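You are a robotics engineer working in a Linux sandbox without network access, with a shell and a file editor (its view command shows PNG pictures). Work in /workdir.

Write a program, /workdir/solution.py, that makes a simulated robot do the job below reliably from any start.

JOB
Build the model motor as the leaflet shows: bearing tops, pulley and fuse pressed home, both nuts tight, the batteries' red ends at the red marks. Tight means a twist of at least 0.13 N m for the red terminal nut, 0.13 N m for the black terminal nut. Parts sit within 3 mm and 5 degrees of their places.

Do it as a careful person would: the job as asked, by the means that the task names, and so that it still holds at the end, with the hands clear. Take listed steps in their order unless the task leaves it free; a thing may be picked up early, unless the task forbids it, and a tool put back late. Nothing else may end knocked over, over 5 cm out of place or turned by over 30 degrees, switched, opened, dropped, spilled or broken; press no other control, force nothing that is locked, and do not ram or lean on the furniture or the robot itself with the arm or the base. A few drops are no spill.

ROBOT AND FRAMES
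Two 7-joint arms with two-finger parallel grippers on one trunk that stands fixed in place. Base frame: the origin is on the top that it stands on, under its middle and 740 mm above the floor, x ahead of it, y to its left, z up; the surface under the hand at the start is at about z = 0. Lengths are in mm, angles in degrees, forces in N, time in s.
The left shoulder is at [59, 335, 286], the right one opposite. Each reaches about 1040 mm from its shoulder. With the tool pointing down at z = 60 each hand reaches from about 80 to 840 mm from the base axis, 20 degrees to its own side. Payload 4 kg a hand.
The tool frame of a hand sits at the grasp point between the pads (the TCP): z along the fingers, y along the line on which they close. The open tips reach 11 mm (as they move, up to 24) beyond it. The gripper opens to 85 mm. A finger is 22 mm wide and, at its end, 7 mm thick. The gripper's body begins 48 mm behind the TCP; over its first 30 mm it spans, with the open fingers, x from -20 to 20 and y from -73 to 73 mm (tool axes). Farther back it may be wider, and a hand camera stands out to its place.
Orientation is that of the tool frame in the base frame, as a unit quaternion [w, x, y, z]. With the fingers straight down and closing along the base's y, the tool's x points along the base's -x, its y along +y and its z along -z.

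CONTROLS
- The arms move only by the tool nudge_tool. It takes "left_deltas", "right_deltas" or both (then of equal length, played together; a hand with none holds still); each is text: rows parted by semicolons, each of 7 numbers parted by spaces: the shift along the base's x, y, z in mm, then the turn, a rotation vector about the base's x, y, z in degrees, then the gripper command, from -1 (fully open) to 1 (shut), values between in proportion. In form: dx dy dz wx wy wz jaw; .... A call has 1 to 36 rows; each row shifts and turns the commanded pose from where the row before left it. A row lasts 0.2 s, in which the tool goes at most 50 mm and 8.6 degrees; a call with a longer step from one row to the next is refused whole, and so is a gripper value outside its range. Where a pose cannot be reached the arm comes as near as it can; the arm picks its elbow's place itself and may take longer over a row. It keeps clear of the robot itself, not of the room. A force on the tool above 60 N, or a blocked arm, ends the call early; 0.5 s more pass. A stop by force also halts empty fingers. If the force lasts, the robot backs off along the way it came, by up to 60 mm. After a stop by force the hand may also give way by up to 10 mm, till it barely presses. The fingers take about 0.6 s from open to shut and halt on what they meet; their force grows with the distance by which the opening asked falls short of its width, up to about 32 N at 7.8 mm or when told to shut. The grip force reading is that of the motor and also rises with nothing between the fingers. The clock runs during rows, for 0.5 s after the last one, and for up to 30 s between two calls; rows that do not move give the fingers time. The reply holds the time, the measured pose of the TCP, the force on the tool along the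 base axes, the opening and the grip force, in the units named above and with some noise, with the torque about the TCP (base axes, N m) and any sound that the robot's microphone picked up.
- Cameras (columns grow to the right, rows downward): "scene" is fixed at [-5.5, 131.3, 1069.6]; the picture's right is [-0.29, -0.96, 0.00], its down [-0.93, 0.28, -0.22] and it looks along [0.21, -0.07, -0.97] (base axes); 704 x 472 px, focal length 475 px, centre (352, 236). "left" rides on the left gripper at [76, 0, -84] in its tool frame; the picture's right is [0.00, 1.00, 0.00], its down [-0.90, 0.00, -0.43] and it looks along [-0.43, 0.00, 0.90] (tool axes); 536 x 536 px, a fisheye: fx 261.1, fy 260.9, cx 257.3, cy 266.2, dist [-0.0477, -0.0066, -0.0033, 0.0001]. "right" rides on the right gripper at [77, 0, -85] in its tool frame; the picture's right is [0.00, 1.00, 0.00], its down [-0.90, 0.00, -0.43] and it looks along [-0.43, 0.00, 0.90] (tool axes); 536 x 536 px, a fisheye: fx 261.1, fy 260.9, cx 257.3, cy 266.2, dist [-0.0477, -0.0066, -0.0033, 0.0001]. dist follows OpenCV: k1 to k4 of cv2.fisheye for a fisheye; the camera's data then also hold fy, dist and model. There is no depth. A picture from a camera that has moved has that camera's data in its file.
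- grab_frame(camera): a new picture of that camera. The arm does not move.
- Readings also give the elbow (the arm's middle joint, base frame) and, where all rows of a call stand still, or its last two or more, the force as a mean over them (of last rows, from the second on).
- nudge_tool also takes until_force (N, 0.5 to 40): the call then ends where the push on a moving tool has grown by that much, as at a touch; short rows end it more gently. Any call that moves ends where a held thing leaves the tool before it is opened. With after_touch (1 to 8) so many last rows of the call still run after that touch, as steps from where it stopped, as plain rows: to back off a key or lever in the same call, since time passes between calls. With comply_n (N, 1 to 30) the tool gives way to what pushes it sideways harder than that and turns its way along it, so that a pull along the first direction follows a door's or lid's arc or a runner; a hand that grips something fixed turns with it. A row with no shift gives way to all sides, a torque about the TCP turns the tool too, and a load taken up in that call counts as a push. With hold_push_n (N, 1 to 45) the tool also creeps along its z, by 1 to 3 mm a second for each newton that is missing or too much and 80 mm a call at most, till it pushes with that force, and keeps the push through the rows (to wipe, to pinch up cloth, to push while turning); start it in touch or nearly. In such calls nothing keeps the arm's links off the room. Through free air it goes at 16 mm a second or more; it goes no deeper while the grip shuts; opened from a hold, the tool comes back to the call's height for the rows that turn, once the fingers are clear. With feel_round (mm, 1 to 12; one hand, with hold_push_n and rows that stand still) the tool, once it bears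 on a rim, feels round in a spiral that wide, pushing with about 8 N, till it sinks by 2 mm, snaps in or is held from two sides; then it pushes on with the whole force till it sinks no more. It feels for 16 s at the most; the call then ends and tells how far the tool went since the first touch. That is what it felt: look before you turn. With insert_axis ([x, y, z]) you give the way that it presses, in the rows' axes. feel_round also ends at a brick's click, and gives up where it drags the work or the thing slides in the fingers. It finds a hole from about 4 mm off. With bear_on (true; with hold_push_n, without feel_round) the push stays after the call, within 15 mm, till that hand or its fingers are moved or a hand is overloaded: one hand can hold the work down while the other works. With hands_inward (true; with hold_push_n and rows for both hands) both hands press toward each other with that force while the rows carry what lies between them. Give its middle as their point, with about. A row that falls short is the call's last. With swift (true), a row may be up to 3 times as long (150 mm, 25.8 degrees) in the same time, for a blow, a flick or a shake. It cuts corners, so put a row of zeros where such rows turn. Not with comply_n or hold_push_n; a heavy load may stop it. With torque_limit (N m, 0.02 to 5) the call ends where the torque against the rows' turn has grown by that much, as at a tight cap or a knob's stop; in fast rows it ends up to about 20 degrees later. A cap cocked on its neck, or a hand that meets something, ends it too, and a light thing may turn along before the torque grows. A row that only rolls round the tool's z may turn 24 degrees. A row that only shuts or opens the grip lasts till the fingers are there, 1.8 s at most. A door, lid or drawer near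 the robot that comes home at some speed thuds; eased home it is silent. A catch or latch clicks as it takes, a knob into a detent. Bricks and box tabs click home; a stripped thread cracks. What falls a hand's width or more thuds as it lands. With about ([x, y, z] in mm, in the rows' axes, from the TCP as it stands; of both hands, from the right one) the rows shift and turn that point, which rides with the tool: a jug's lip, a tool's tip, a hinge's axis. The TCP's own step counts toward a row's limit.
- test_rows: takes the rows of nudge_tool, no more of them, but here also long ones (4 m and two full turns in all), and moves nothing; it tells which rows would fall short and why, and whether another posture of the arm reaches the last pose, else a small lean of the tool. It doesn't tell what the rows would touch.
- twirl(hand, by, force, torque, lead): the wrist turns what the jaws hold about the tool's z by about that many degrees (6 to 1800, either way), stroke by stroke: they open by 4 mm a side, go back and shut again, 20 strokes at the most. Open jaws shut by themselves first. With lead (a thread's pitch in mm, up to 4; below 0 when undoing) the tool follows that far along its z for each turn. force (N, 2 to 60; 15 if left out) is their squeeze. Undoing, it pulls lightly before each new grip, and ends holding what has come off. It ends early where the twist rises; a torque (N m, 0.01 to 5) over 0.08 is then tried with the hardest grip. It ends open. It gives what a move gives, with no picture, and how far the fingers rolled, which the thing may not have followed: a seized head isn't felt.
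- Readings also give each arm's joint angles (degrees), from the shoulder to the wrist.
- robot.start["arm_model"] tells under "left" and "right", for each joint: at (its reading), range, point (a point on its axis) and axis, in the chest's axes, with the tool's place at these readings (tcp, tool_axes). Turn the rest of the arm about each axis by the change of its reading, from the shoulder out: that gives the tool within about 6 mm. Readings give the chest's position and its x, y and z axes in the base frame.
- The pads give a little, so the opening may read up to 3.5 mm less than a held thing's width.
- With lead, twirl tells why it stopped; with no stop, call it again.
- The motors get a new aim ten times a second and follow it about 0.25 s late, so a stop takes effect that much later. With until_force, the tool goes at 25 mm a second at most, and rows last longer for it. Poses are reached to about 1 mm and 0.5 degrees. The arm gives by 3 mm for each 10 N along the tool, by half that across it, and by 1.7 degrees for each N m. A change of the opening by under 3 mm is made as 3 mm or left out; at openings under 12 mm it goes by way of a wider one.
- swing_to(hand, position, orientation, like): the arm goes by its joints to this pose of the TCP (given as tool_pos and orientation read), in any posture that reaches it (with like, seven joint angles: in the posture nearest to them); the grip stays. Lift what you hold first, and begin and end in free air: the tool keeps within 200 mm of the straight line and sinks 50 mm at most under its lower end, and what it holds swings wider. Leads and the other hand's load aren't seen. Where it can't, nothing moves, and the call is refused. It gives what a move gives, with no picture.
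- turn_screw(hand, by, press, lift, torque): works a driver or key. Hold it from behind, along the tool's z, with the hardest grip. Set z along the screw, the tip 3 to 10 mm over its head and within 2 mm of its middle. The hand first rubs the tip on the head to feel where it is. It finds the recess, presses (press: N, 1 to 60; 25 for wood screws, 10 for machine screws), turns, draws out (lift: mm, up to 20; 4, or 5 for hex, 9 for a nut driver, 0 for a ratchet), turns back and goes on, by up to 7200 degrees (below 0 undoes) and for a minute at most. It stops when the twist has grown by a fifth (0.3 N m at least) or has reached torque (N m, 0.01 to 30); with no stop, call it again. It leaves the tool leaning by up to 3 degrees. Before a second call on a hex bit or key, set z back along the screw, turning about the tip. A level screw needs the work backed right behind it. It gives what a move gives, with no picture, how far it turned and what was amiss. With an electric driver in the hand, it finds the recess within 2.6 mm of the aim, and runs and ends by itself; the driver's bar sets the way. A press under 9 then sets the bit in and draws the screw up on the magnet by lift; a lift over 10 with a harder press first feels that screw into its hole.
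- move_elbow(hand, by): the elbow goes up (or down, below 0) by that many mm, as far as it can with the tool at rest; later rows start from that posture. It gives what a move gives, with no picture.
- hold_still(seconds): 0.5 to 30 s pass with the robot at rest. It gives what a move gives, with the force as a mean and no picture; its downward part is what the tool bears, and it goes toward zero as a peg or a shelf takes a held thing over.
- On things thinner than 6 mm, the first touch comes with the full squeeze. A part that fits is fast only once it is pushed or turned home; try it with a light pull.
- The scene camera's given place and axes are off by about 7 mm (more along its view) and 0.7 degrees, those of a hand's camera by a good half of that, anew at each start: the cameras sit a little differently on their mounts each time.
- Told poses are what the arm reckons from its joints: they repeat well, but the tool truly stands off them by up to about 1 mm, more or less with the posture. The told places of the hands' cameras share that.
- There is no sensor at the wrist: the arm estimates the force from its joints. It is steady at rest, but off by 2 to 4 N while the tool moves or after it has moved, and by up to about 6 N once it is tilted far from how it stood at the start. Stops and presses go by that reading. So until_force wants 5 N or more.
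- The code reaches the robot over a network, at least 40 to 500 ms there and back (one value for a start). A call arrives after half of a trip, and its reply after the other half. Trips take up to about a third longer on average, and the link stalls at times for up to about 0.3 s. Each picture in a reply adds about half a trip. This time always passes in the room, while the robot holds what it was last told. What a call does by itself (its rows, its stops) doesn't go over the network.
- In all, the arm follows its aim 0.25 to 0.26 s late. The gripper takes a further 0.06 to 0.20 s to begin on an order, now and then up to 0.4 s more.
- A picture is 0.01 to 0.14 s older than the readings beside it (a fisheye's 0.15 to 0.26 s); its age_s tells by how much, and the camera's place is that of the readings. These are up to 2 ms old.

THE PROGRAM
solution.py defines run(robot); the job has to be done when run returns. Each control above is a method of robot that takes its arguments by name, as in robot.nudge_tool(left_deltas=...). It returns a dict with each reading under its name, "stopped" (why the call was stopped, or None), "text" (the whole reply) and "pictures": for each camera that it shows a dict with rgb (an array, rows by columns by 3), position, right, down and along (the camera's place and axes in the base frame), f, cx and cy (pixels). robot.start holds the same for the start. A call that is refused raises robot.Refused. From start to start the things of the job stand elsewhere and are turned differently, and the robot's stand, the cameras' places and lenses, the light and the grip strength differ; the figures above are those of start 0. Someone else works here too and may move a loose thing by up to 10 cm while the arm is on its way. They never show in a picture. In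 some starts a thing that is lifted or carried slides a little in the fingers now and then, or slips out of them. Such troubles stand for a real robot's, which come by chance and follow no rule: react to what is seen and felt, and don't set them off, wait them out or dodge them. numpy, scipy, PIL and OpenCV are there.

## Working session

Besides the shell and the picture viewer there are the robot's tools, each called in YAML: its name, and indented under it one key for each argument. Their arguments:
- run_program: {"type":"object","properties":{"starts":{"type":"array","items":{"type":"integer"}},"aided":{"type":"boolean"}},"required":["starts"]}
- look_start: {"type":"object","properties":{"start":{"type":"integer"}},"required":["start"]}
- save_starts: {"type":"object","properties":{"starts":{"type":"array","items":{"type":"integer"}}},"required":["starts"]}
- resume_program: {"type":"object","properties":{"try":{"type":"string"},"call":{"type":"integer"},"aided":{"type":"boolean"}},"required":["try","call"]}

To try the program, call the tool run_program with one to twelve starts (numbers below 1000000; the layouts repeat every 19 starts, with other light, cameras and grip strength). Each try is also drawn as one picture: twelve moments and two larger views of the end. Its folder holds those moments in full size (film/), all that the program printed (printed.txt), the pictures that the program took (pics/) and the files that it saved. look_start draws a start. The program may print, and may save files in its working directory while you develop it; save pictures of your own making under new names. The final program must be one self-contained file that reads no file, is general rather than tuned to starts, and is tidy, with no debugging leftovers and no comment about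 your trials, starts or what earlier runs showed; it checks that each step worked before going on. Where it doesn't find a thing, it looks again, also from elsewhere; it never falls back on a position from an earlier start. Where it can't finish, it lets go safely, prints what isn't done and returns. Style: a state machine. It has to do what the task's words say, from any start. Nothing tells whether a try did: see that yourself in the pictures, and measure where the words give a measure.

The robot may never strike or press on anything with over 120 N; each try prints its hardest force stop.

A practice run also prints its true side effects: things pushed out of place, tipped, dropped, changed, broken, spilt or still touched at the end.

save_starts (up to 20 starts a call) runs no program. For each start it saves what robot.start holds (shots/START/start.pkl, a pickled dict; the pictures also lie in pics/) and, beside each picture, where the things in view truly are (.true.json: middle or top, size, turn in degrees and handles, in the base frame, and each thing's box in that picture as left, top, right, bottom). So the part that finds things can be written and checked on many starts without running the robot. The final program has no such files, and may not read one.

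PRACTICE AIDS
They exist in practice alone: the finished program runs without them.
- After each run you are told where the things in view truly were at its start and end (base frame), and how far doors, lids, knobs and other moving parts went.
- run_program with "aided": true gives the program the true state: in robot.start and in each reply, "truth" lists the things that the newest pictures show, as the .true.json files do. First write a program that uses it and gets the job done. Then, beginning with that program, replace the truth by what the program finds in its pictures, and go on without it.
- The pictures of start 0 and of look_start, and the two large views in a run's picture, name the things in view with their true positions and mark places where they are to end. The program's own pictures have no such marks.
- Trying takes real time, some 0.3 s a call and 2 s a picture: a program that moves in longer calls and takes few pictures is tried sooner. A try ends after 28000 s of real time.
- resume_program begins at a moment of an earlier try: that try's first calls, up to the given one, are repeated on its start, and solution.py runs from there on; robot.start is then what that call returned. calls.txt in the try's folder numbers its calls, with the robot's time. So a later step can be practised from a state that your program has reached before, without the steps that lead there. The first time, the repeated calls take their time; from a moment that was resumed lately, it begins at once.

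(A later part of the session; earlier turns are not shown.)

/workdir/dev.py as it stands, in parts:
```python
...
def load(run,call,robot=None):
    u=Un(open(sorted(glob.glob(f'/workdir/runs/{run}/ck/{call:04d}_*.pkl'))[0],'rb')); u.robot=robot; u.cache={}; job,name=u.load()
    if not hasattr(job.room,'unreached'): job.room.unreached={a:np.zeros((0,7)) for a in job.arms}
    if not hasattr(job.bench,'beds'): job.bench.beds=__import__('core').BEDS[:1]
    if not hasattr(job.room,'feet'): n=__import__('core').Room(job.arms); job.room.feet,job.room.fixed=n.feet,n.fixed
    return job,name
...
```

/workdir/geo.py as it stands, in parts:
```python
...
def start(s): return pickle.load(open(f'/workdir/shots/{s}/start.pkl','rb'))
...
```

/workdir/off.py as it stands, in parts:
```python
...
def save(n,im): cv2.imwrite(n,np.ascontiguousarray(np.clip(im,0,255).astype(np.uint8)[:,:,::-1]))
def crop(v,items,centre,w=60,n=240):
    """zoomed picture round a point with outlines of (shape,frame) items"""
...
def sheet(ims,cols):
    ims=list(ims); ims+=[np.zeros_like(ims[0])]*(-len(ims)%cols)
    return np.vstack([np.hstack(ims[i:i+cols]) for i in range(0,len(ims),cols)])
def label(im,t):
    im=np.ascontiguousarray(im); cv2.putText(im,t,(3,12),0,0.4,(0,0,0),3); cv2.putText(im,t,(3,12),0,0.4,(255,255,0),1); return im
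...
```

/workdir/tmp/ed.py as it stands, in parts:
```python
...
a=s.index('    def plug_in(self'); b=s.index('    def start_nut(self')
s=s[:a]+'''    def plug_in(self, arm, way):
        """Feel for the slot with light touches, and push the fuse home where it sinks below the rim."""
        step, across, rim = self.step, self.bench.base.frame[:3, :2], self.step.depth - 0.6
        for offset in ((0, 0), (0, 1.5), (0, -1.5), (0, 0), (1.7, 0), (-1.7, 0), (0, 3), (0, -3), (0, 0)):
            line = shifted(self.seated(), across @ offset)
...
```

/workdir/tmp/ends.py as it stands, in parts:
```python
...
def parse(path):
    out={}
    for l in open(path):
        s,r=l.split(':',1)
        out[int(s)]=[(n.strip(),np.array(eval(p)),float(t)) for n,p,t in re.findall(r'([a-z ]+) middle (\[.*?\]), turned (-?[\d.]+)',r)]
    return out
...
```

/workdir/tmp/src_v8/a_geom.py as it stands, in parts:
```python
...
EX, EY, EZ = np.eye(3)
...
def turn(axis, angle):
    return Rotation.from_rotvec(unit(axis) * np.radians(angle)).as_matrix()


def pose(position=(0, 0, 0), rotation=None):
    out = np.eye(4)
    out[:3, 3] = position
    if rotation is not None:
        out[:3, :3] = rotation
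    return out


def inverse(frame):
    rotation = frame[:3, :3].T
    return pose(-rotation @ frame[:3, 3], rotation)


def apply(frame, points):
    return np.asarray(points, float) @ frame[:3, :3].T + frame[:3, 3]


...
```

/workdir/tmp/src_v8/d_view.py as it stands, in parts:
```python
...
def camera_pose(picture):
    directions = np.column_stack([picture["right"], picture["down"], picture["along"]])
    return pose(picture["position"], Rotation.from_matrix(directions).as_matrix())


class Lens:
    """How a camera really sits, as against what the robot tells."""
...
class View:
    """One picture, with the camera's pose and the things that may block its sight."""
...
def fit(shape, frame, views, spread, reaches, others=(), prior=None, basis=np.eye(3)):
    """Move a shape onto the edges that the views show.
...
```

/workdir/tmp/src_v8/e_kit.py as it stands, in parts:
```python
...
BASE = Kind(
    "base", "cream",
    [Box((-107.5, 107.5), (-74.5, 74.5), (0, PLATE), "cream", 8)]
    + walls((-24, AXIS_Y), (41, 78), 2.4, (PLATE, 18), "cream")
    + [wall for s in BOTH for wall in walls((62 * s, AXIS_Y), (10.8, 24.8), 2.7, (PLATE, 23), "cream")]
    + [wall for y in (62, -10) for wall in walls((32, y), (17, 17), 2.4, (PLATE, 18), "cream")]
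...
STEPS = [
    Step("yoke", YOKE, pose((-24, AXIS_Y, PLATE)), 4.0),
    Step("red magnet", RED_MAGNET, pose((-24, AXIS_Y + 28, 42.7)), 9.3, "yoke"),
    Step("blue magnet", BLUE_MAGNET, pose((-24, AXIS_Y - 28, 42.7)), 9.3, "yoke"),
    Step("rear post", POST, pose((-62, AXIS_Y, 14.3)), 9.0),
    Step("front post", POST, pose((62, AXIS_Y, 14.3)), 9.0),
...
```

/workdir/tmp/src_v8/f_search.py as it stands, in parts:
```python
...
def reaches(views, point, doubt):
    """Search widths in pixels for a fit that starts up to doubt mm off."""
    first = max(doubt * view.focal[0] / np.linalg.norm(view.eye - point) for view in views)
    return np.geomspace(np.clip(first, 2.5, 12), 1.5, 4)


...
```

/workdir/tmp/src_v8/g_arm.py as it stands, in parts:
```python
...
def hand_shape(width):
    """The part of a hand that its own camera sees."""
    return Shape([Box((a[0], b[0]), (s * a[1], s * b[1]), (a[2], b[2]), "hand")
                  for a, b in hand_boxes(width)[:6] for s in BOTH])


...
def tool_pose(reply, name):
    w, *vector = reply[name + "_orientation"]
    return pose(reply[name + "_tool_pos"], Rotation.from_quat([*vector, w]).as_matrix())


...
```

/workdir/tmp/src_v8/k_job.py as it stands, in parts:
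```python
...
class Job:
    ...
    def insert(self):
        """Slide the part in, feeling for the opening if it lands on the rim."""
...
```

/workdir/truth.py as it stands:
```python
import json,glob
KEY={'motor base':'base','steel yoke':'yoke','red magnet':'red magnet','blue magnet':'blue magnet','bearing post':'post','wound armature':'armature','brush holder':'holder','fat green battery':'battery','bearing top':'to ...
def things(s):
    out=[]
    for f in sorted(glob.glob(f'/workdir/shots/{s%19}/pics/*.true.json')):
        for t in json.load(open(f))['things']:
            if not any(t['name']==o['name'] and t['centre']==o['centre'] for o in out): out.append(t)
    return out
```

```bash
cd /workdir && cat src/d_view.py src/f_search.py
```

```text
# ---------------------------------------------------------------------------
# Pictures, and fitting a shape's pose to the edges in them
# ---------------------------------------------------------------------------

SHINY = {"metal", "steel", "core", "brass", "hole"}

# Each material: boxes of hue (degrees), saturation and brightness (1 is the picture's median).
ANY = (-99, 399)
COPPER = (10, 35), (0.42, 2), (0.15, 9)
STEEL = [(ANY, (-1, 0.08), ANY), (ANY, (-1, 0.45), (-1, 0.6))]
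COLOURS = {
    "red": [((-20, 14), (0.3, 2), (0.12, 9))],
    "sleeve": [((0, 22), (0.3, 2), (0.15, 9))],
    "copper": [COPPER],
    "orange": [((17, 43), (0.3, 2), (0.55, 9))],
    "brown": [((8, 50), (0.14, 0.6), (-1, 1.05))],
    "yellow": [((38, 72), (0.24, 2), (0.6, 9)), ((36, 60), (0.56, 2), (0.2, 9))],
    "brass": [((38, 72), (0.26, 2), (0.2, 9))],
    "green": [((135, 178), (0.3, 2), (0.1, 9))],
    "blue": [((211, 240), (0.4, 2), (0.1, 9))],
    "cream": [((15, 80), (0.04, 0.33), (0.7, 9)), (ANY, (-1, 0.12), (1.2, 9))],
    "white": [((-10, 90), (-1, 0.25), (0.4, 9)), (ANY, (-1, 0.07), (1.1, 9)), (ANY, (-1, 0.13), (1.4, 9))],
    "dark": [(ANY, (-1, 0.38), (-1, 0.45)), (ANY, (-1, 0.06), (-1, 0.85))],
    "table": [((190, 225), (0.06, 0.4), (0.3, 9))],
    "steel": STEEL,
    "core": STEEL + [COPPER],
}


def sample(image, pixels):
    """Bilinear look-up of an image at an array of pixel positions."""
    flat = pixels.reshape(-1, 2).astype(np.float32)
    padded = np.resize(flat, (len(flat) // 256 + 1, 256, 2))
    values = cv2.remap(image, padded, None, cv2.INTER_LINEAR, borderMode=cv2.BORDER_REPLICATE)
    values = values.reshape(-1, *image.shape[2:])[:len(flat)]
    return values.reshape(*pixels.shape[:-1], *image.shape[2:])


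def camera_pose(picture):
    directions = np.column_stack([picture["right"], picture["down"], picture["along"]])
    return pose(picture["position"], Rotation.from_matrix(directions).as_matrix())


class Lens:
    """How a camera really sits, as against what the robot tells."""

    def __init__(self):
        self.correction = np.eye(4)


class View:
    """One picture, with the camera's pose and the things that may block its sight."""

    def __init__(self, picture, lens, blockers=()):
        self.rgb = np.array(picture["rgb"], np.uint8)
        self.told, self.lens, self.blockers = camera_pose(picture), lens, blockers
        self.focal = np.array([picture["f"], picture.get("fy", picture["f"])], float)
        self.centre = np.array([picture["cx"], picture["cy"]], float)
        self.fisheye = picture.get("model") == "fisheye"
        self.maps = {}
        self.bend = np.append(np.array(picture.get("dist", np.zeros(4)), float)[::-1], 1.0)

    @property
    @lru_cache(6)
    def image(self):
        return self.rgb.astype(np.float32)

    @property
    def camera(self):
        return self.told @ self.lens.correction

    @property
    def eye(self):
        return self.camera[:3, 3]

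    @cached_property
    def tones(self):
        """Hue, saturation and relative brightness of each pixel; burnt-out pixels count as bright and grey."""
        height, width = self.rgb.shape[:2]
        grey = self.image[int(0.82 * height):int(0.93 * height), int(0.41 * width):int(0.56 * width)].mean((0, 1))
        balanced = (self.image + 3) * (grey[1] / grey) ** (0.6 * self.fisheye)
        hue, saturation, value = cv2.split(cv2.cvtColor(balanced, cv2.COLOR_RGB2HSV))
        usual = np.median(value[self.clear > 0.5])
        burnt = np.clip((self.image.min(2) - 225) / 20, 0, 1)
        brightness = np.maximum(value / usual, 1.4 * burnt)
        return np.array([(hue + 60) % 360 - 60, saturation * (1 - burnt), brightness], np.float16)

    @cached_property
    def clear(self):
        """1 for the pixels that show the room, 0 for those that show the hand or nothing."""
        height, width = self.rgb.shape[:2]
        pixels = np.dstack(np.meshgrid(np.arange(2, width, 4), np.arange(2, height, 4))).astype(float)
        seen = self.sees(self.eye + 400 * self.rays(pixels.reshape(-1, 2))).reshape(pixels.shape[:2])
        return cv2.resize(cv2.erode(seen.astype(np.float32), np.ones((3, 3))), (width, height))

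    def likeness(self, colour):
        """How much each pixel looks like a material, from 0 to 1; unseen pixels are undecided."""
        if colour not in self.maps:
            tones = self.tones.astype(np.float32)
            like = np.max([np.prod([np.clip(np.minimum(tone - low, high - tone) / softness + 0.5, 0, 1)
                                    for tone, (low, high), softness in zip(tones, box, (8, 0.08, 0.25))], 0)
                           for box in COLOURS[colour]], 0)
            self.maps[colour] = np.uint8(255 * (like * self.clear + 0.3 * (1 - self.clear)))
        return self.maps[colour] / np.float32(255)

    @property
    def roughness(self):
        """How sharply the picture changes at each pixel: small on the bare table and tray floors."""
        level = np.log(cv2.GaussianBlur(self.image, None, 1.0) + 15)
        return np.hypot(*(cv2.Sobel(level, -1, d, 1 - d) / 8 for d in (0, 1))).max(2)

    def project(self, points):
        local = apply(inverse(self.camera), points)
        if not self.fisheye:
            return self.centre + self.focal * local[..., :2] / np.maximum(local[..., 2:], 1e-6)
        radius = np.maximum(np.hypot(local[..., :1], local[..., 1:2]), 1e-9)
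        angle = np.minimum(np.arctan2(radius, local[..., 2:]), 1.5)
        return self.centre + self.focal * local[..., :2] * angle * np.polyval(self.bend, angle ** 2) / radius

    def rays(self, pixels):
        flat = (np.asarray(pixels, float) - self.centre) / self.focal
        if not self.fisheye:
            return unit(np.concatenate([flat, np.ones_like(flat[..., :1])], -1)) @ self.camera[:3, :3].T
        bent = np.maximum(np.linalg.norm(flat, axis=-1, keepdims=True), 1e-9)
        angle = bent
        for _ in range(6):
            angle = np.minimum(bent / np.polyval(self.bend, angle ** 2), 1.5)
        return np.concatenate([flat * np.sin(angle) / bent, np.cos(angle)], -1) @ self.camera[:3, :3].T

    def at_height(self, pixels, z):
        rays = self.rays(pixels)
        return self.eye + rays * ((z - self.eye[2]) / np.minimum(rays[..., 2:], -1e-3))

    def in_picture(self, pixels, border=8):
        size = np.array(self.rgb.shape[1::-1])
        inside = ((pixels > border) & (pixels < size - 1 - border)).all(-1)
        if self.fisheye:
            inside &= np.linalg.norm(pixels - self.centre, axis=-1) < 0.49 * size[0] - border
        return inside

    def sees(self, points, others=()):
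        """Which points are in the picture and not behind a blocker or one of the others."""
        seen = self.in_picture(self.project(points))
        for shape, frame, margin in [*self.blockers, *others]:
            back = inverse(frame)
            eye, local = apply(back, self.eye), apply(back, points)
            aside = np.linalg.norm(np.cross(unit(local - eye), shape.middle - eye), axis=1)
            doubtful = seen & (aside < shape.radius + 2 * margin)
            if doubtful.any():
                seen[doubtful] = ~shape.hides(eye, local[doubtful], margin)
        return seen


def find_edges(image, pixels, normals, expected, reach):
    """Look along each normal for the nearest strong change in the expected direction of colour.

    Gives its offset in pixels and its strength."""
    steps = np.arange(-reach - 1.5, reach + 1.6, 0.5)
    along = np.column_stack([-normals[:, 1], normals[:, 0]])
    line = pixels[:, None] + steps[:, None] * normals[:, None]
    profile = sum(sample(image, line + k * along[:, None]) for k in (-1, 0, 1)) / 3
    profile = (profile * expected[:, None]).sum(2)
    rise = np.maximum(profile[:, 4:] + profile[:, 3:-1] - profile[:, 1:-3] - profile[:, :-4], 0) / 3
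    before, here, after = rise[:, :-2], rise[:, 1:-1], rise[:, 2:]
    offsets = steps[3:-3]
    merit = np.where((here >= before) & (here > after), np.sqrt(here), 0) / (1 + (offsets / reach) ** 2)
    rows, best = np.arange(len(pixels)), merit.argmax(1)
    before, here, after = before[rows, best], here[rows, best], after[rows, best]
    fine = 0.25 * (before - after) / np.minimum(before - 2 * here + after, -1e-6)
    return offsets[best] + np.clip(fine, -0.5, 0.5), np.where(merit[rows, best] > 0, here, 0)


def shade(normals, frame):
    """Rough brightness of faces that are lit from above."""
    return 0.58 + 0.42 * np.maximum(normals @ frame[2, :3], -0.3)


class Contour:
    """The edges and faces of a shape that one view should show at about a given pose."""

    def __init__(self, shape, frame, view, others=()):
        eye = apply(inverse(frame), view.eye)
        point, tangent, across = shape.outline(eye)
        keep = view.sees(apply(frame, point + 0.6 * across), others)
        self.view, self.point, self.tangent, self.across = view, point[keep], tangent[keep], across[keep]
        self.sides = [shape.cast(eye, self.point + s * self.across) for s in (-0.3, 0.3)]
        skin, normal, _ = shape.skin
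        facing = (unit(eye - skin) * normal).sum(1) > 0.2
        facing[facing] = ~shape.hides(eye, (skin + 0.1 * normal)[facing])
        facing[facing] = view.sees(apply(frame, skin[facing]), others)
        self.skin, self.skin_normal, self.skin_colour = (v[facing] for v in shape.skin)

    def place(self, frame):
        """Points in space, their pixels, the normals in the picture, and the pixels that each
        point moves along its normal for a shift along x, y and z."""
        points = apply(frame, self.point)
        pixels = self.view.project(points)
        rates = (self.view.project(points[:, None] + 0.1 * np.eye(3)) - pixels[:, None]) / 0.1
        along, across = (np.einsum("nk,nkp->np", v @ frame[:3, :3].T, rates) for v in (self.tangent, self.across))
        normals = unit(np.column_stack([-along[:, 1], along[:, 0]]))
        normals *= np.where((normals * across).sum(1) < 0, -1.0, 1.0)[:, None]
        return points, pixels, normals, np.einsum("nkp,np->nk", rates, normals)

    def contrast(self, frame, pixels, normals, reach):
        """The change of colour to be expected across each edge.

        Matt faces take the colour that the picture shows for their material, shaded by their
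        slope; holes are darker; background and shiny faces are read from beside the edge."""
        image = self.view.image
        seen = sample(image, self.view.project(apply(frame, self.skin))) / shade(self.skin_normal, frame)[:, None]
        materials = {name: np.median(seen[self.skin_colour == name], axis=0)
                     for name in set(self.skin_colour) - SHINY}
        tones = []
        for sign, (colour, normal) in zip((-1, 1), self.sides):
            tone = sample(image, pixels + sign * (1 + reach) * normals)
            for name, material in materials.items():
                tone[colour == name] = material * shade(normal[colour == name], frame)[:, None]
            tones.append(tone)
        for (colour, _), tone, other in zip(self.sides, tones, tones[::-1]):
            tone[colour == "hole"] = 0.45 * other[colour == "hole"]
        return tones[1] - tones[0]

    def measure(self, frame, pivot, reach):
        """For each edge sample: how it moves with the pose, with a spread of bright into dark and
        with a swelling of the shape; then its offset, its weight, and how plain it should be."""
        points, pixels, normals, rates = self.place(frame)
        contrast = self.contrast(frame, pixels, normals, reach)
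        offsets, strength = find_edges(self.view.image, pixels, normals, unit(contrast), reach)
        expected = np.clip(np.linalg.norm(contrast, axis=1) / 30 - 0.3, 0, 1)
        jacobian = np.column_stack([rates, np.cross(points - pivot, rates),
                                    np.tanh(2 * unit(contrast).sum(1)), self.sides[1][0] == ""])
        weights = expected * np.clip(strength / 15 - 0.15, 0, 1)
        return jacobian, offsets, weights, np.maximum(expected, 0.4 * jacobian[:, 7])


Fit = namedtuple("Fit", "frame support contours")


def fit(shape, frame, views, spread, reaches, others=(), prior=None, basis=np.eye(3)):
    """Move a shape onto the edges that the views show.

    spread holds three shifts and three turns, along and about the axes of basis, by which the
    pose may well differ from the prior; reaches are the search widths in pixels, round by round.
    support tells what share of the expected edges was found."""
    prior = frame if prior is None else prior
    contours = [c for c in (Contour(shape, frame, v, others) for v in views) if len(c.point) > 5]
    if not contours:
        return Fit(frame, 0.0, contours)
    both = np.kron(np.eye(2), basis)
    stiffness = np.diag(np.full(8, 15.0))
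    stiffness[:6, :6] = both @ np.diag(np.r_[spread[:3], np.radians(spread[3:])] ** -2.0) @ both.T
    for reach in reaches:
        pivot = apply(frame, shape.middle)
        jacobian, offsets, weights, expected = map(
            np.concatenate, zip(*(c.measure(frame, pivot, reach) for c in contours)))
        home = np.r_[apply(prior, shape.middle) - pivot, np.radians(rotvec(prior[:3, :3] @ frame[:3, :3].T)), 0, 0]
        step, misses = np.zeros(8), offsets
        for softness in (1.0, 0.6, 0.4, 0.3, 0.25, 0.25):
            weighted = jacobian.T * weights / (1 + (misses / (softness * reach)) ** 2)
            step = np.linalg.solve(weighted @ jacobian + stiffness, weighted @ offsets + stiffness @ home)
            misses = offsets - jacobian @ step
        frame = pose(pivot) @ twist(step[:6]) @ pose(-pivot) @ frame
    support = (np.minimum(2 * weights, expected) * np.exp(-misses ** 2)).sum() / (expected.sum() + 3)
    return Fit(frame, float(support), contours)


def colouring(found, upward=-1.0):
    """How much each visible point of a fitted shape has its own colour, on faces turned at least so far upward."""
    likeness = []
    for contour in found.contours:
        lit = contour.skin_normal @ found.frame[2, :3] > upward
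        pixels = contour.view.project(apply(found.frame, contour.skin))
        for name in set(contour.skin_colour[lit]) & set(COLOURS):
            likeness += list(sample(contour.view.likeness(name), pixels[lit & (contour.skin_colour == name)]))
    return likeness


def is_borne_out(found):
    """Whether a fit has enough of its edges, and its lit faces, if they show, have their own colours."""
    likeness = colouring(found, 0.5)
    trace('colour', len(likeness), likeness and round(float(np.mean(likeness)), 2), round(found.support, 2))
    return found.support > 0.4 and (len(likeness) < 50 or np.mean(likeness) > 0.25)


# ---------------------------------------------------------------------------
# Finding things in pictures
# ---------------------------------------------------------------------------

# The score from which a find needs no closer look.
SURE = 0.6


class Part:
    """A thing of the kit, where it was seen, and how well the pictures bore that out."""

    def __init__(self, kind, frame, score=1.0, trust=1.0):
        self.kind, self.frame, self.score, self.trust = kind, frame, score, trust
        self.misses, self.bumps = 0, np.zeros((0, 3))

    @property
    def middle(self):
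        return apply(self.frame, self.kind.shape.middle)

    @property
    def cloud(self):
        return apply(self.frame, self.kind.shape.cloud)

    @property
    def blocker(self):
        return self.kind.shape, self.frame, 0.7

    def covers(self, point):
        return np.hypot(*(self.cloud[:, :2] - point[:2]).T).min() < 4

    def share_in(self, other):
        local = apply(inverse(other.frame) @ self.frame, self.kind.shape.skin[0][::7])
        return ((local > other.kind.shape.low) & (local < other.kind.shape.high)).all(1).mean()

    def overlaps(self, other):
        return np.linalg.norm(self.middle - other.middle) < 3 or max(self.share_in(other), other.share_in(self)) > 0.25


class Grid:
    """A level grid of square cells between two corners."""

    def __init__(self, low, high, cell):
        self.low, self.cell = np.array(low[:2], float), cell
        self.size = (np.ceil((np.array(high[:2]) - self.low) / cell) + 1).astype(int)
        self.places = self.low + cell * np.indices(self.size).transpose(1, 2, 0)

    def points(self, z):
        return np.dstack([self.places, np.full(self.size, float(z))])

    def cells(self, points):
        return tuple(np.clip(np.round((points[..., :2] - self.low) / self.cell).astype(int), 0, self.size - 1).T)

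    def mosaic(self, views, z, layer):
        """The mean over the views of layer(view), nearer views counting more, and its weight."""
        points, total, weights = self.points(z), 0.0, 1e-9
        for view in views:
            pixels = view.project(points)
            weight = (sample(view.clear, pixels) * view.in_picture(pixels)
                      * (300 / np.linalg.norm(points - view.eye, axis=2)) ** 6)
            total, weights = total + weight * sample(layer(view), pixels), weights + weight
        return total / weights, weights


def spots(kind, views, grid, floor):
    """The places on a grid where a patch of the kind's colour and size shows, the plainest first."""
    size = np.sqrt(np.sort(kind.shape.high - kind.shape.low)[:2].prod())
    like, _ = grid.mosaic(views, floor + kind.waist, lambda v: v.likeness(kind.colour))
    sigma = 0.45 * size / grid.cell
    blob = cv2.GaussianBlur(like, None, sigma) - cv2.GaussianBlur(like, None, 2.5 * sigma)
    peaks = (blob > 0.05) & (blob >= cv2.dilate(blob, np.ones((5, 5))))
    alone = blob * (1 - cv2.GaussianBlur(like, None, 4 * sigma)) ** 3
    return grid.points(floor + kind.waist)[peaks][np.argsort(-alone[peaks])]


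def best_views(views, point, radius, count):
    """The nearest views that show the surroundings of a point, each from another side if possible."""
    around = point + radius * np.array([EX, -EX, EY, -EY, 0 * EZ])
    options = [(np.linalg.norm(v.eye - point) * (1 + 1.5 * np.mean(~v.sees(around))), v)
               for v in views if v.sees(around).sum() >= 3]
    chosen = []
    while options and len(chosen) < count:
        def cost(option):
            apart = min((slope(unit(option[1].eye - point), unit(v.eye - point)) for v in chosen), default=25)
            return option[0] * (1.5 - min(apart, 25) / 50)
        best = min(options, key=cost)
        options.remove(best)
        if not chosen or best[0] < 2 * np.linalg.norm(chosen[0].eye - point):
            chosen.append(best[1])
    return chosen


class Stencil:
    """Scores poses of a part near a point: its colours should show inside its outline, not round it."""

    def __init__(self, kind, views, point, play):
        self.kind, self.views, self.height = kind, views, point[2]
        cell = 1.9 * kind.shape.spacing
        reach = int(np.ceil(play / cell))
        extent = 2 * kind.shape.radius + (reach + 5) * cell
        self.grid = Grid(point - extent, point + extent, cell)
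        self.shifts = np.indices((2 * reach + 1,) * 2).reshape(2, -1).T - reach
        self.names = [name for name in COLOURS if name in kind.shape.colours]
        self.labels = np.array([self.names.index(c) + 1 if c in COLOURS else -1 for c in kind.shape.skin[2]])
        self.layers = []
        for view in views:
            pixels = view.project(self.grid.points(self.height))
            layers = [sample(view.likeness(name), pixels) for name in [kind.colour] + self.names]
            self.layers.append(np.array(layers).ravel())

    def scores(self, frame):
        """The score for each shift of a frame."""
        points, total = apply(frame, self.kind.shape.skin[0]), 0.0
        offsets = self.shifts @ (self.grid.size[1], 1)
        for view, layers in zip(self.views, self.layers):
            way = points - view.eye
            order = np.argsort(-np.einsum("nk,nk->n", way, way))
            drawn = np.zeros(self.grid.size, np.int16)
            flat = view.eye + way * (self.height - view.eye[2]) / way[:, 2:]
            drawn[self.grid.cells(flat[order])] = self.labels[order]
            inside = np.flatnonzero(drawn > 0)
            ring = np.flatnonzero((cv2.dilate((drawn != 0).astype(np.uint8), np.ones((5, 5))) > 0) & (drawn == 0))
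            inside = inside + drawn.ravel()[inside].astype(int) * drawn.size
            if len(inside):
                total = total + (layers.take(inside + offsets[:, None], mode="clip").mean(1)
                                 - layers.take(ring + offsets[:, None], mode="clip").mean(1))
        return total / len(self.views) + np.zeros(len(offsets))

    def best(self, frame):
        scores = self.scores(frame)
        shift = self.shifts[scores.argmax()] * self.grid.cell
        return Part(self.kind, shifted(frame, (*shift, 0)), float(scores.max()))

    def tipped(self, guess):
        """A guess tipped, turned and lifted, in ever smaller steps, for as long as that makes it score better."""
        for size in (24, 12, 6):
            moves = np.vstack([np.eye(6)[2:], -np.eye(6)[2:]]) * np.repeat([size / 3, np.radians(size)], 3)
            for _ in range(4):
                before, middle = guess, pose(guess.middle)
                guess = max([guess] + [self.best(middle @ twist(move) @ inverse(middle) @ guess.frame)
                                       for move in moves], key=lambda s: s.score)
                if guess is before:
                    break
        return guess


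def guesses(kind, views, place, floor, askew=False):
    """Rough poses for a part that lies near a place: up to two clearly different ones for each rest.

    With askew, the part may lean on other things."""
    stencil = Stencil(kind, views, np.array([*place[:2], floor + kind.waist]), 6 + 0.25 * kind.shape.radius)
    kept = []
    for lies in kind.lies:
        found = sorted((stencil.best(shifted(lie, (*place[:2], floor))) for lie in lies), key=lambda s: -s.score)
        apart = [s for s in found if gap(kind.nearest(s.frame, found[0].frame), found[0].frame)[1] > 50]
        kept += found[:1] + [s for s in apart[:1] if s.score > 0.85 * found[0].score]
    if askew:
        kept = [stencil.tipped(guess) for guess in kept]
    best = max(guess.score for guess in kept)
    return [guess.frame for guess in kept if guess.score > max(0.7 * best, 0.15)]


def reaches(views, point, doubt):
    """Search widths in pixels for a fit that starts up to doubt mm off."""
    first = max(doubt * view.focal[0] / np.linalg.norm(view.eye - point) for view in views)
    return np.geomspace(np.clip(first, 2.5, 12), 1.5, 4)


def locate_base(view, near):
    """The base's pose as one picture alone shows it, when it stands about at a frame."""
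    fits = []
    for farther in (0, 9, -9, 18, -18):
        start = shifted(near, farther * unit(near[:3, 3] - view.eye))
        start = Stencil(BASE, [view], apply(start, (0, 0, PLATE)), 12).best(start).frame
        for doubt, spread in ((7, (8, 8, 3, 1, 1, 4)), (2, (8, 8, 8, 3, 3, 3))):
            found = fit(BASE.shape, start, [view], spread, reaches([view], near[:3, 3], doubt))
            start = found.frame
        fits.append(found)
        if found.support > 0.6:
            break
    return max(fits, key=lambda f: f.support)


def calibrate(lens, views, near):
    """Find how a camera sits from views of the base from several sides; gives the base's pose.

    The lens is left as it was, and None is given, if the views do not agree."""
    fits = [(view, locate_base(view, near)) for view in views]
    seen = [(view.told, inverse(view.camera) @ found.frame) for view, found in fits if found.support > 0.5]
    marks = corners((-80, -60, PLATE), (80, 60, PLATE))[::2]

    def misses(x):
        base = apply(near @ twist(x[6:]), marks)
        return np.array([apply(told @ twist(x[:6]) @ relative, marks) - base for told, relative in seen])

    def residuals(x):
        base = near @ twist(x[6:])
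        return np.r_[misses(x).ravel(), x[:3] / 20, x[3:6] * 30, base[2, 3], 300 * base[:2, 2]]

    if len(seen) < 4:
        return None
    solution = least_squares(residuals, np.zeros(12), loss="soft_l1", f_scale=0.4).x
    if np.median(np.abs(misses(solution))) > 0.5:
        return None
    lens.correction = twist(solution[:6])
    return near @ twist(solution[6:])


def settle(kind, views, frame, doubt, others=()):
    """Fit a lying part that is up to doubt mm off, first as it should rest, then more freely."""
    middle = apply(frame, kind.shape.middle)
    rough = fit(kind.shape, frame, views, (4, 4, 3, 1, 1, 6), reaches(views, middle, doubt), others)
    return fit(kind.shape, rough.frame, views, (2, 2, 2, 4, 4, 4), (2.5, 2, 1.5), others)


def rate(kind, views, found):
    """How well colours and edges together bear out a fitted pose; very plain edges will do alone."""
    colours = Stencil(kind, views, apply(found.frame, kind.shape.middle), 0).scores(found.frame)[0]
    return float(max(colours, 1.5 * (found.support - 0.5), 0) * found.support) ** (kind.rigour / 2)


def identify(kind, views, place, floor, others=(), known=None, trust=1.0, askew=False):
    """The best pose for a part of this kind near a place, or None.

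    A known frame is tried too; its score is multiplied by trust."""
    near = best_views(views, place, 0.6 * kind.shape.radius, 2 if known is None else 3)
    found = []
    for frame in guesses(kind, near, place, floor, askew) + ([] if known is None else [known]) if near else []:
        fitted = settle(kind, near, frame, 3 + 0.03 * kind.shape.radius, others)
        sunk = max(-kind.foot(fitted.frame) - 1.5, 0)
        unusual = max((fitted.frame @ a)[2, :3] @ kind.rests[0][2] for a in kind.alike) < 0.95
        weight = np.exp(-sunk / 8 - 0.04 * unusual) * (trust if frame is known else 1)
        found.append(Part(kind, fitted.frame, weight * rate(kind, near, fitted)))
    return max(found, key=lambda s: s.score, default=None)


def unreversed(frame, views):
    """Of a lying fuse's pose and its reverse, which look much alike, the one at which the blade shows."""
    head, blade = (Shape([solid], FUSE.shape.spacing) for solid in FUSE.shape.solids)
    frames = [frame, frame @ pose(EZ * head.high, turn(EY, 180))] if abs(frame[2, 2]) < 0.5 else [frame]
    return max(frames, key=lambda f: fit(blade, f, views, [0.5] * 6, (2.5, 1.5), [(head, f, 0.5)]).support)


def steady(kind, views, frame, others):
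    """The pose in which a part lies squarely on the table or a tray, if the views allow that."""
    square = kind.steadied(frame)
    if square is None:
        return frame
    fits = [(0.85, fit(kind.shape, frame, views, (2, 2, 2, 4, 4, 4), (2, 1.5), others))]
    for floor in (TABLE, TRAY):
        drop = floor - kind.foot(square)
        if abs(drop) < 4:
            fits.append((1 - (drop / 12) ** 2, fit(kind.shape, shifted(square, drop * EZ), views,
                                                   (2, 2, 0.12, 0.05, 0.05, 4), (4, 3, 2, 1.5), others)))
    trace('steady', [(round(f.support, 2), round(kind.foot(f.frame), 1)) for _, f in fits])
    return max(fits, key=lambda f: f[0] * f[1].support)[1].frame


def candidates(kind, count, views, places, barred, blockers, floor, askew):
    """Poses for a kind at the first few places that are clear of the barred things.

    More places are tried while fewer than count of the finds are sure; one that is askew never is."""
    places = (place for place in places if not any(thing.covers(place) for thing in barred))
    finds = filter(None, (identify(kind, views, place, floor, blockers, askew=askew) for place in places))
    found = []
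    for rank, part in enumerate(itertools.islice(finds, 8 if askew else 20), 1):
        if askew:
            part.score = min(part.score, 0.5 + part.score / 10)
        if part.score > (0.45 if askew else 0.35) and not any(part.overlaps(thing) for thing in barred):
            found.append(part)
        if rank >= 3 + 2 * count and sum(p.score >= SURE for p in found) >= count:
            break
    return found
```

```bash
cd /workdir && cat > tmp/endfit.py <<'EOF'
"""endfit.py endsfile runprefix: measure end state from the last 4 pictures"""
from off import *
sys.path.insert(0,'/workdir/tmp'); from ends import parse
import json
st=pickle.load(open(sorted(glob.glob('/workdir/shots/*/start.pkl'))[0],'rb'))
def lastviews(run,n=4):
    fs=sorted((f for f in glob.glob(f'/workdir/runs/{run}/pics/*.png') if 'scene' not in f),key=lambda f:int(os.path.basename(f).split('_')[0]))[-n:]
    out=[]
    for f in fs:
        cam=os.path.basename(f)[:-4].split('_')[1]; p=json.load(open(f[:-3]+'json')); p['rgb']=cv2.imread(f)[:,:,::-1]
        mount=inverse(tool_pose(st,cam))@camera_pose(st['pictures'][cam])
        out.append(View(p,Lens(),[(hand_shape(85),camera_pose(p)@inverse(mount),1.0)]))
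    return out
tiles=[]
for s,th in parse(sys.argv[1]).items():
    V=lastviews(f'{sys.argv[2]}_start{s}'); B=pose((*th[0][1][:2],0),turn(EZ,th[0][2]))
    parts=[(x.kind.shape,B@x.seat,0.7) for x in STEPS]
    for v in V:
        for doubt,spread in ((6,(6,6,6,2,2,2)),(2,(4,4,4,2,2,2)),(1.5,(2,2,2,1,1,1))):
            f=fit(BASE.shape,B,[v],spread,reaches([v],B[:3,3],doubt),parts)
            v.lens.correction=inverse(v.told)@B@inverse(f.frame)@v.camera
    line=f'{s}:'
    for x in STEPS:
        if x.name not in('rear battery','front battery','fuse','pulley','armature'): continue
        others=[(BASE.shape,B,0.7)]+[p for p,y in zip(parts,STEPS) if y is not x]
        f=fit(x.kind.shape,B@x.seat,V,(2,2,1,2,2,3),(5,3,2,1.5,1.5),others,basis=B[:3,:3])
        m=apply(inverse(B)@f.frame,x.kind.shape.middle)
        line+=f' {x.name[:7]} {np.round(m,1)} {f.support:.2f};'
    print(line)
    for v in V[:2]: tiles.append(label(crop(v,[],apply(B,(0,0,35)),250,390),str(s)))
save('/workdir/tmp/a.png',sheet(tiles,4))
EOF
./py tmp/endfit.py tmp/ends57.txt 057
```

```text
175: armatur [ 8.1 25.7 58.3] 0.48; pulley [78.9 25.9 60.3] 0.45; fuse [ 56.1 -52.9  24.4] 0.59; rear ba [-68.1 -51.   25.7] 0.51; front b [ -5.8 -53.2  26.9] 0.57;
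176: armatur [ 8.  26.2 58. ] 0.60; pulley [80.1 25.9 58.3] 0.68; fuse [ 55.7 -52.7  24.6] 0.75; rear ba [-64.9 -52.   27.1] 0.60; front b [ -5.5 -52.9  27.3] 0.71;
177: armatur [ 7.4 26.1 58. ] 0.57; pulley [79.7 26.1 57.7] 0.71; fuse [ 55.9 -51.6  24.7] 0.77; rear ba [-67.1 -52.9  27.2] 0.75; front b [ -5.2 -53.5  27.3] 0.69;
178: armatur [ 6.5 25.7 58.4] 0.61; pulley [78.7 25.9 58.6] 0.75; fuse [ 55.9 -52.6  24.9] 0.76; rear ba [-67.4 -52.   26.4] 0.72; front b [ -4.4 -53.1  27. ] 0.77;
179: armatur [ 7.2 26.1 57.7] 0.65; pulley [79.5 26.  58.2] 0.74; fuse [ 56.  -52.   24.6] 0.72; rear ba [-65.5 -51.7  26.3] 0.76; front b [ -5.5 -52.9  27. ] 0.76;
180: armatur [ 7.  25.7 58.2] 0.50; pulley [79.6 25.4 58. ] 0.51; fuse [ 55.7 -51.9  24.6] 0.57; rear ba [-68.6 -51.5  26.1] 0.50; front b [ -4.3 -52.1  26.3] 0.57;
181: armatur [ 7.  25.9 58. ] 0.62; pulley [79.2 25.5 58.3] 0.72; fuse [ 55.9 -52.6  24.4] 0.72; rear ba [-67.6 -50.3  26.8] 0.68; front b [ -6.2 -51.8  26.9] 0.70;
182: armatur [ 7.  25.8 58.1] 0.61; pulley [79.4 25.2 58.3] 0.73; fuse [ 55.9 -51.8  24.8] 0.74; rear ba [-67.1 -53.3  26.8] 0.80; front b [ -5.5 -50.8  26.8] 0.66;
183: armatur [ 8. 26. 58.] 0.65; pulley [80.5 25.7 57.7] 0.74; fuse [ 56.  -52.4  24.8] 0.78; rear ba [-68.6 -52.1  26.6] 0.82; front b [ -4.2 -52.1  26.6] 0.80;
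184: armatur [ 7.1 25.8 57.9] 0.63; pulley [79.5 25.2 58.1] 0.72; fuse [ 55.7 -52.3  24.2] 0.71; rear ba [-68.6 -51.2  26.7] 0.69; front b [ -6.3 -51.3  26.9] 0.68;
```

View /workdir/tmp/a.png

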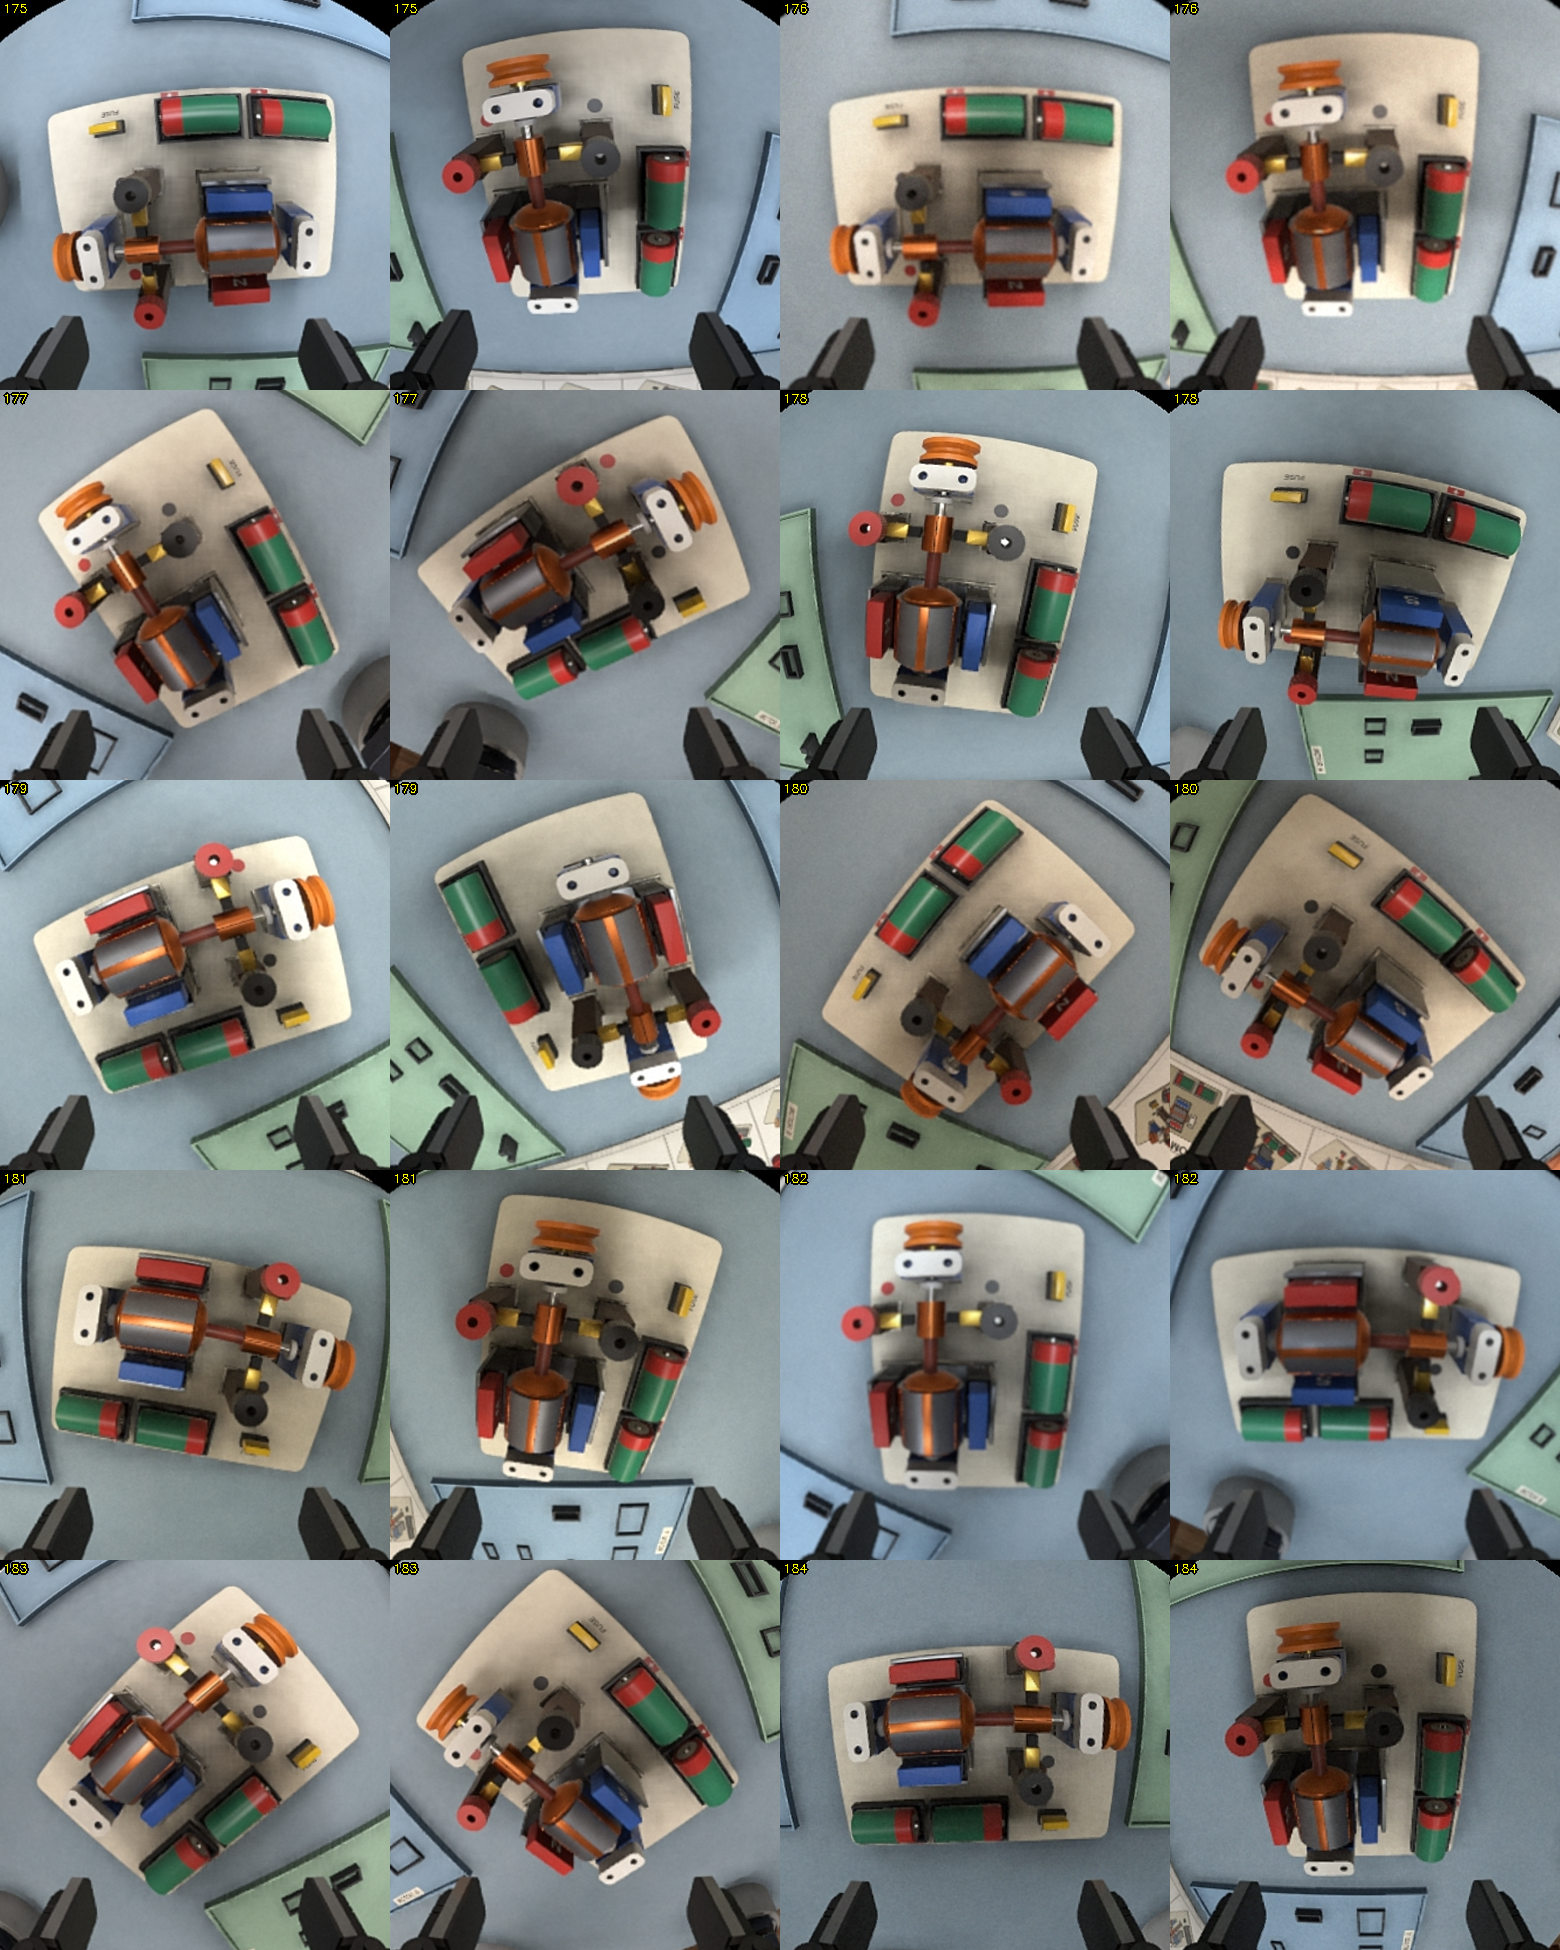

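```bash
cd /workdir && cat tmp/calls.py; for s in 183 184; do echo == $s; cat runs/057_start$s/printed.txt; done; python - <<'EOF'
import glob,json,os,numpy as np
for run,a in (('057_start184',930),):
    T={int(l.split()[0]):l.split()[1] for l in open(f'/workdir/runs/{run}/calls.txt')}
    for f in sorted(glob.glob(f'/workdir/runs/{run}/pics/*.json'),key=lambda f:int(os.path.basename(f).split('_')[0])):
        n=int(os.path.basename(f).split('_')[0])
        if n>=a:
            p=json.load(open(f)); e=np.array(p['position']); d=np.array(p['along']); q=e+d*(10-e[2])/d[2]
            print(os.path.basename(f)[:-5],T.get(n),np.round(e).astype(int),np.round(q[:2]).astype(int),end=' | ')
EOF
```

```text
from off import *
R=recs(sys.argv[1]); a,b=int(sys.argv[2]),int(sys.argv[3])
skip=('text','pictures','truth','chest position','chest axes','time_s','stopped')
for r in R:
    if len(r)>3 and a<=r[3]<=b:
        k=r[1]; hands=[h for h in ('left','right') if h+'_deltas' in k or k.get('hand')==h]
        arg={x:(v if not x.endswith('deltas') else f"{v.count(';')+1}x[{v.split(';')[0]}]") for x,v in k.items() if x not in('like','orientation','position','insert_axis')}
        q=r[2]; print(r[3],q.get('time_s'),r[0],arg)
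        for h in hands: print('     ',q[h+'_tool_pos'],'F',q[h+'_wrist_force'],q.get(h+'_mean force',''),'T',q[h+'_ft_torque'],'w',q[h+'_gripper_width'],q[h+'_grasp_force'])
        ex={x:v for x,v in q.items() if x not in skip and not x.startswith(('left_','right_','left joints','right joints','stopped in'))}
        if ex or q['stopped']: print('     ',q['stopped'],ex)
        if len(sys.argv)>4:
            for t in q.get('truth',[]):
                if any(n in t['name'] for n in sys.argv[4:]): print('        ',t['name'],t['centre'],t['yaw'],t['tilt'],t['foot_top_z'])
== 183
blue magnet: the right arm was stopped (right hand): the held thing left the tool; the commanded pose is now the measured one
rear bearing top: the part is not where it was
front bearing top: the left arm was stopped (left hand): the held thing left the tool; the commanded pose is now the measured one
front bearing top: a finger met something on its way down
front bearing top: there is no way to take the part
front bearing top: a finger met something on its way down
front bearing top: the part is not where it was
pulley: the left arm was stopped in row 4 (left hand): the held thing left the tool; the commanded pose is now the measured one
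The motor is built.
== 184
fuse: the part would not go in
front battery: the right arm was stopped (right hand): the held thing left the tool; the commanded pose is now the measured one
front battery: the part has not been found
front battery: the part has not been found
The motor is built.
933_left 2144.4 [430  37 137] [414 -25] | 939_left 2163.7 [  94 -149  169] [ 404 -140] | 942_left 2166.2 [  95 -148   79] [ 232 -145] | 987_left 2252.3 [419 132 168] [ 420 -178] | 999_left 2275.7 [423  -6 176] [400  35] | 1005_left 2284.2 [ 421 -164   84] [421 -19] | 1013_left 2293.8 [ 421 -137   47] [421 -65] | 1019_left 2302.2 [ 184 -147  257] [ 310 -143] | 1022_left 2304.2 [ 185 -146  168] [ 264 -144] | 1040_left 2360.4 [ 256 -127  191] [ 181 -170] | 1045_left 2367.4 [ 261 -201  181] [194 -87] | 1052_right 2380.7 [277 132 180] [253 173] | 1058_right 2387.1 [273 215 168] [273 140] | 1064_right 2397.2 [275 216 123] [275 163] | 1069_right 2401.3 [224  55 238] [226 -52] | 1072_right 2403.2 [224  56 150] [225 -10] | 1082_right 2414.3 [226  12 197] [226 -78] | 1087_right 2428.3 [161 -21 187] [297 -20] | 1093_right 2438.9 [-90 221 174] [147 251] | 1101_right 2446.8 [124 209 166] [ 51 240] | 1107_right 2454.4 [ 91 223 139] [ 30 249] | 1116_right 2466.7 [ 52  94 162] [ 51 317] | 1122_right 2477.3 [-125  216  163] [ 68 329] | 1128_right 2489.6 [ 46 180 215] [144 181] | 1133_right 2496.6 [352 225 201] [479 300] | 1138_right 2501.3 [190 237 214] [274 287] | 1143_right 2510.2 [355   1 215] [451   1] | 1148_right 2515.1 [ 390 -246  214] [ 475 -296] | 1155_left 2524.4 [ 174 -270  217] [ 271 -269] | 1162_right 2536.2 [ 307 -515  201] [ 179 -441] | 1167_right 2542.4 [ 470 -523  215] [ 386 -475] | 1173_left 2553.8 [560 329 215] [475 377] | 1178_left 2562.2 [134  73 163] [ 21 266] | 1184_left 2571.6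 [149 -45 215] [150  53] | 1189_left 2579.6 [  15 -123  201] [  90 -249] | 1196_right 2588.3 [ 559 -328  215] [ 474 -376] | 1202_right 2595.8 [301 153 216] [386 104] | 1207_right 2601.2 [ 85 150 215] [182 150] | 1214_left 2616.0 [408 360 202] [261 361] | 1219_left 2625.2 [ 317 -169  216] [366 -83] | 1224_left 2630.3 [  91 -173  215] [ 175 -124] | 1231_right 2639.4 [ 410 -360  201] [ 263 -361] | 1236_right 2648.0 [ 192 -608  201] [ 121 -480] | 1243_right 2654.8 [126 113 162] [ 12 308] | 1249_right 2666.4 [-126  217  162] [ 68 329] | 1255_right 2678.9 [ 45 180 214] [144 182] | 1260_right 2686.8 [351 225 200] [480 300] | 1265_right 2691.5 [190 237 215] [275 286] | 1271_right 2703.3 [354   0 215] [452   1] | 1276_right 2709.9 [ 391 -246  214] [ 474 -295] | 1284_left 2716.6 [ 174 -270  216] [ 271 -271] | 1291_right 2729.4 [ 306 -515  201] [ 180 -442] | 1296_right 2737.3 [ 468 -522  216] [ 385 -474] | 1302_left 2748.0 [559 328 216] [475 378] | 1307_left 2760.1 [134  73 164] [ 22 268] | 1312_left 2768.2 [149 -45 216] [150  54] | 1317_left 2774.0 [  15 -123  201] [  89 -249] | 1324_right 2787.8 [ 559 -328  215] [ 474 -378] | 1330_right 2798.7 [301 152 216] [385 105] | 1335_right 2807.6 [ 84 150 215] [182 151] | 1342_left 2851.8 [409 360 202] [261 360] | 1347_left 2856.3 [ 317 -170  215] [366 -85] | 1352_left 2862.8 [  91 -173  216] [ 175 -124] | 1358_right 2873.9 [ 410 -361  201] [ 262 -362] | 1364_right 2880.6 [ 194 -608  201] [ 120 -482] | 1370_right 2890.2 [125 112 163] [ 12 308] | 1376_right 2899.7 [-125  217  164] [ 68 328] | 1382_right 2908.7 [ 46 180 214] [142 180] | 1387_right 2924.4 [110 144 190] [196 143] | 1392_right None [145 211 180] [145  81] | 1397_right None [148 146 189] [130 102] | 1402_right None [ 86 177 180] [199 113] | 1407_right None [111  83 179] [175 197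] | 1414_right None [236  27 127] [130 162] | 1420_right None [222  44  90] [151 135] | 1426_right None [226 -22 259] [ 230 -191] | 1429_right None [226 -18 170] [ 228 -129] | 1441_right None [ 226 -119  196] [227 -28] | 1446_right None [291 -85 186] [156 -85] | 1450_right None [321 -89 229] [217 -89] | 1453_right None [ 279 -170  216] [279 -11] | 1456_right None [279  -8 216] [ 280 -164] | 1459_right None [237 -88 228] [342 -88] | 
```

```bash
cd /workdir && ./py tmp/ps.py 057_start184 160,140,13 200 1090 1421 8
```

```text
32
```

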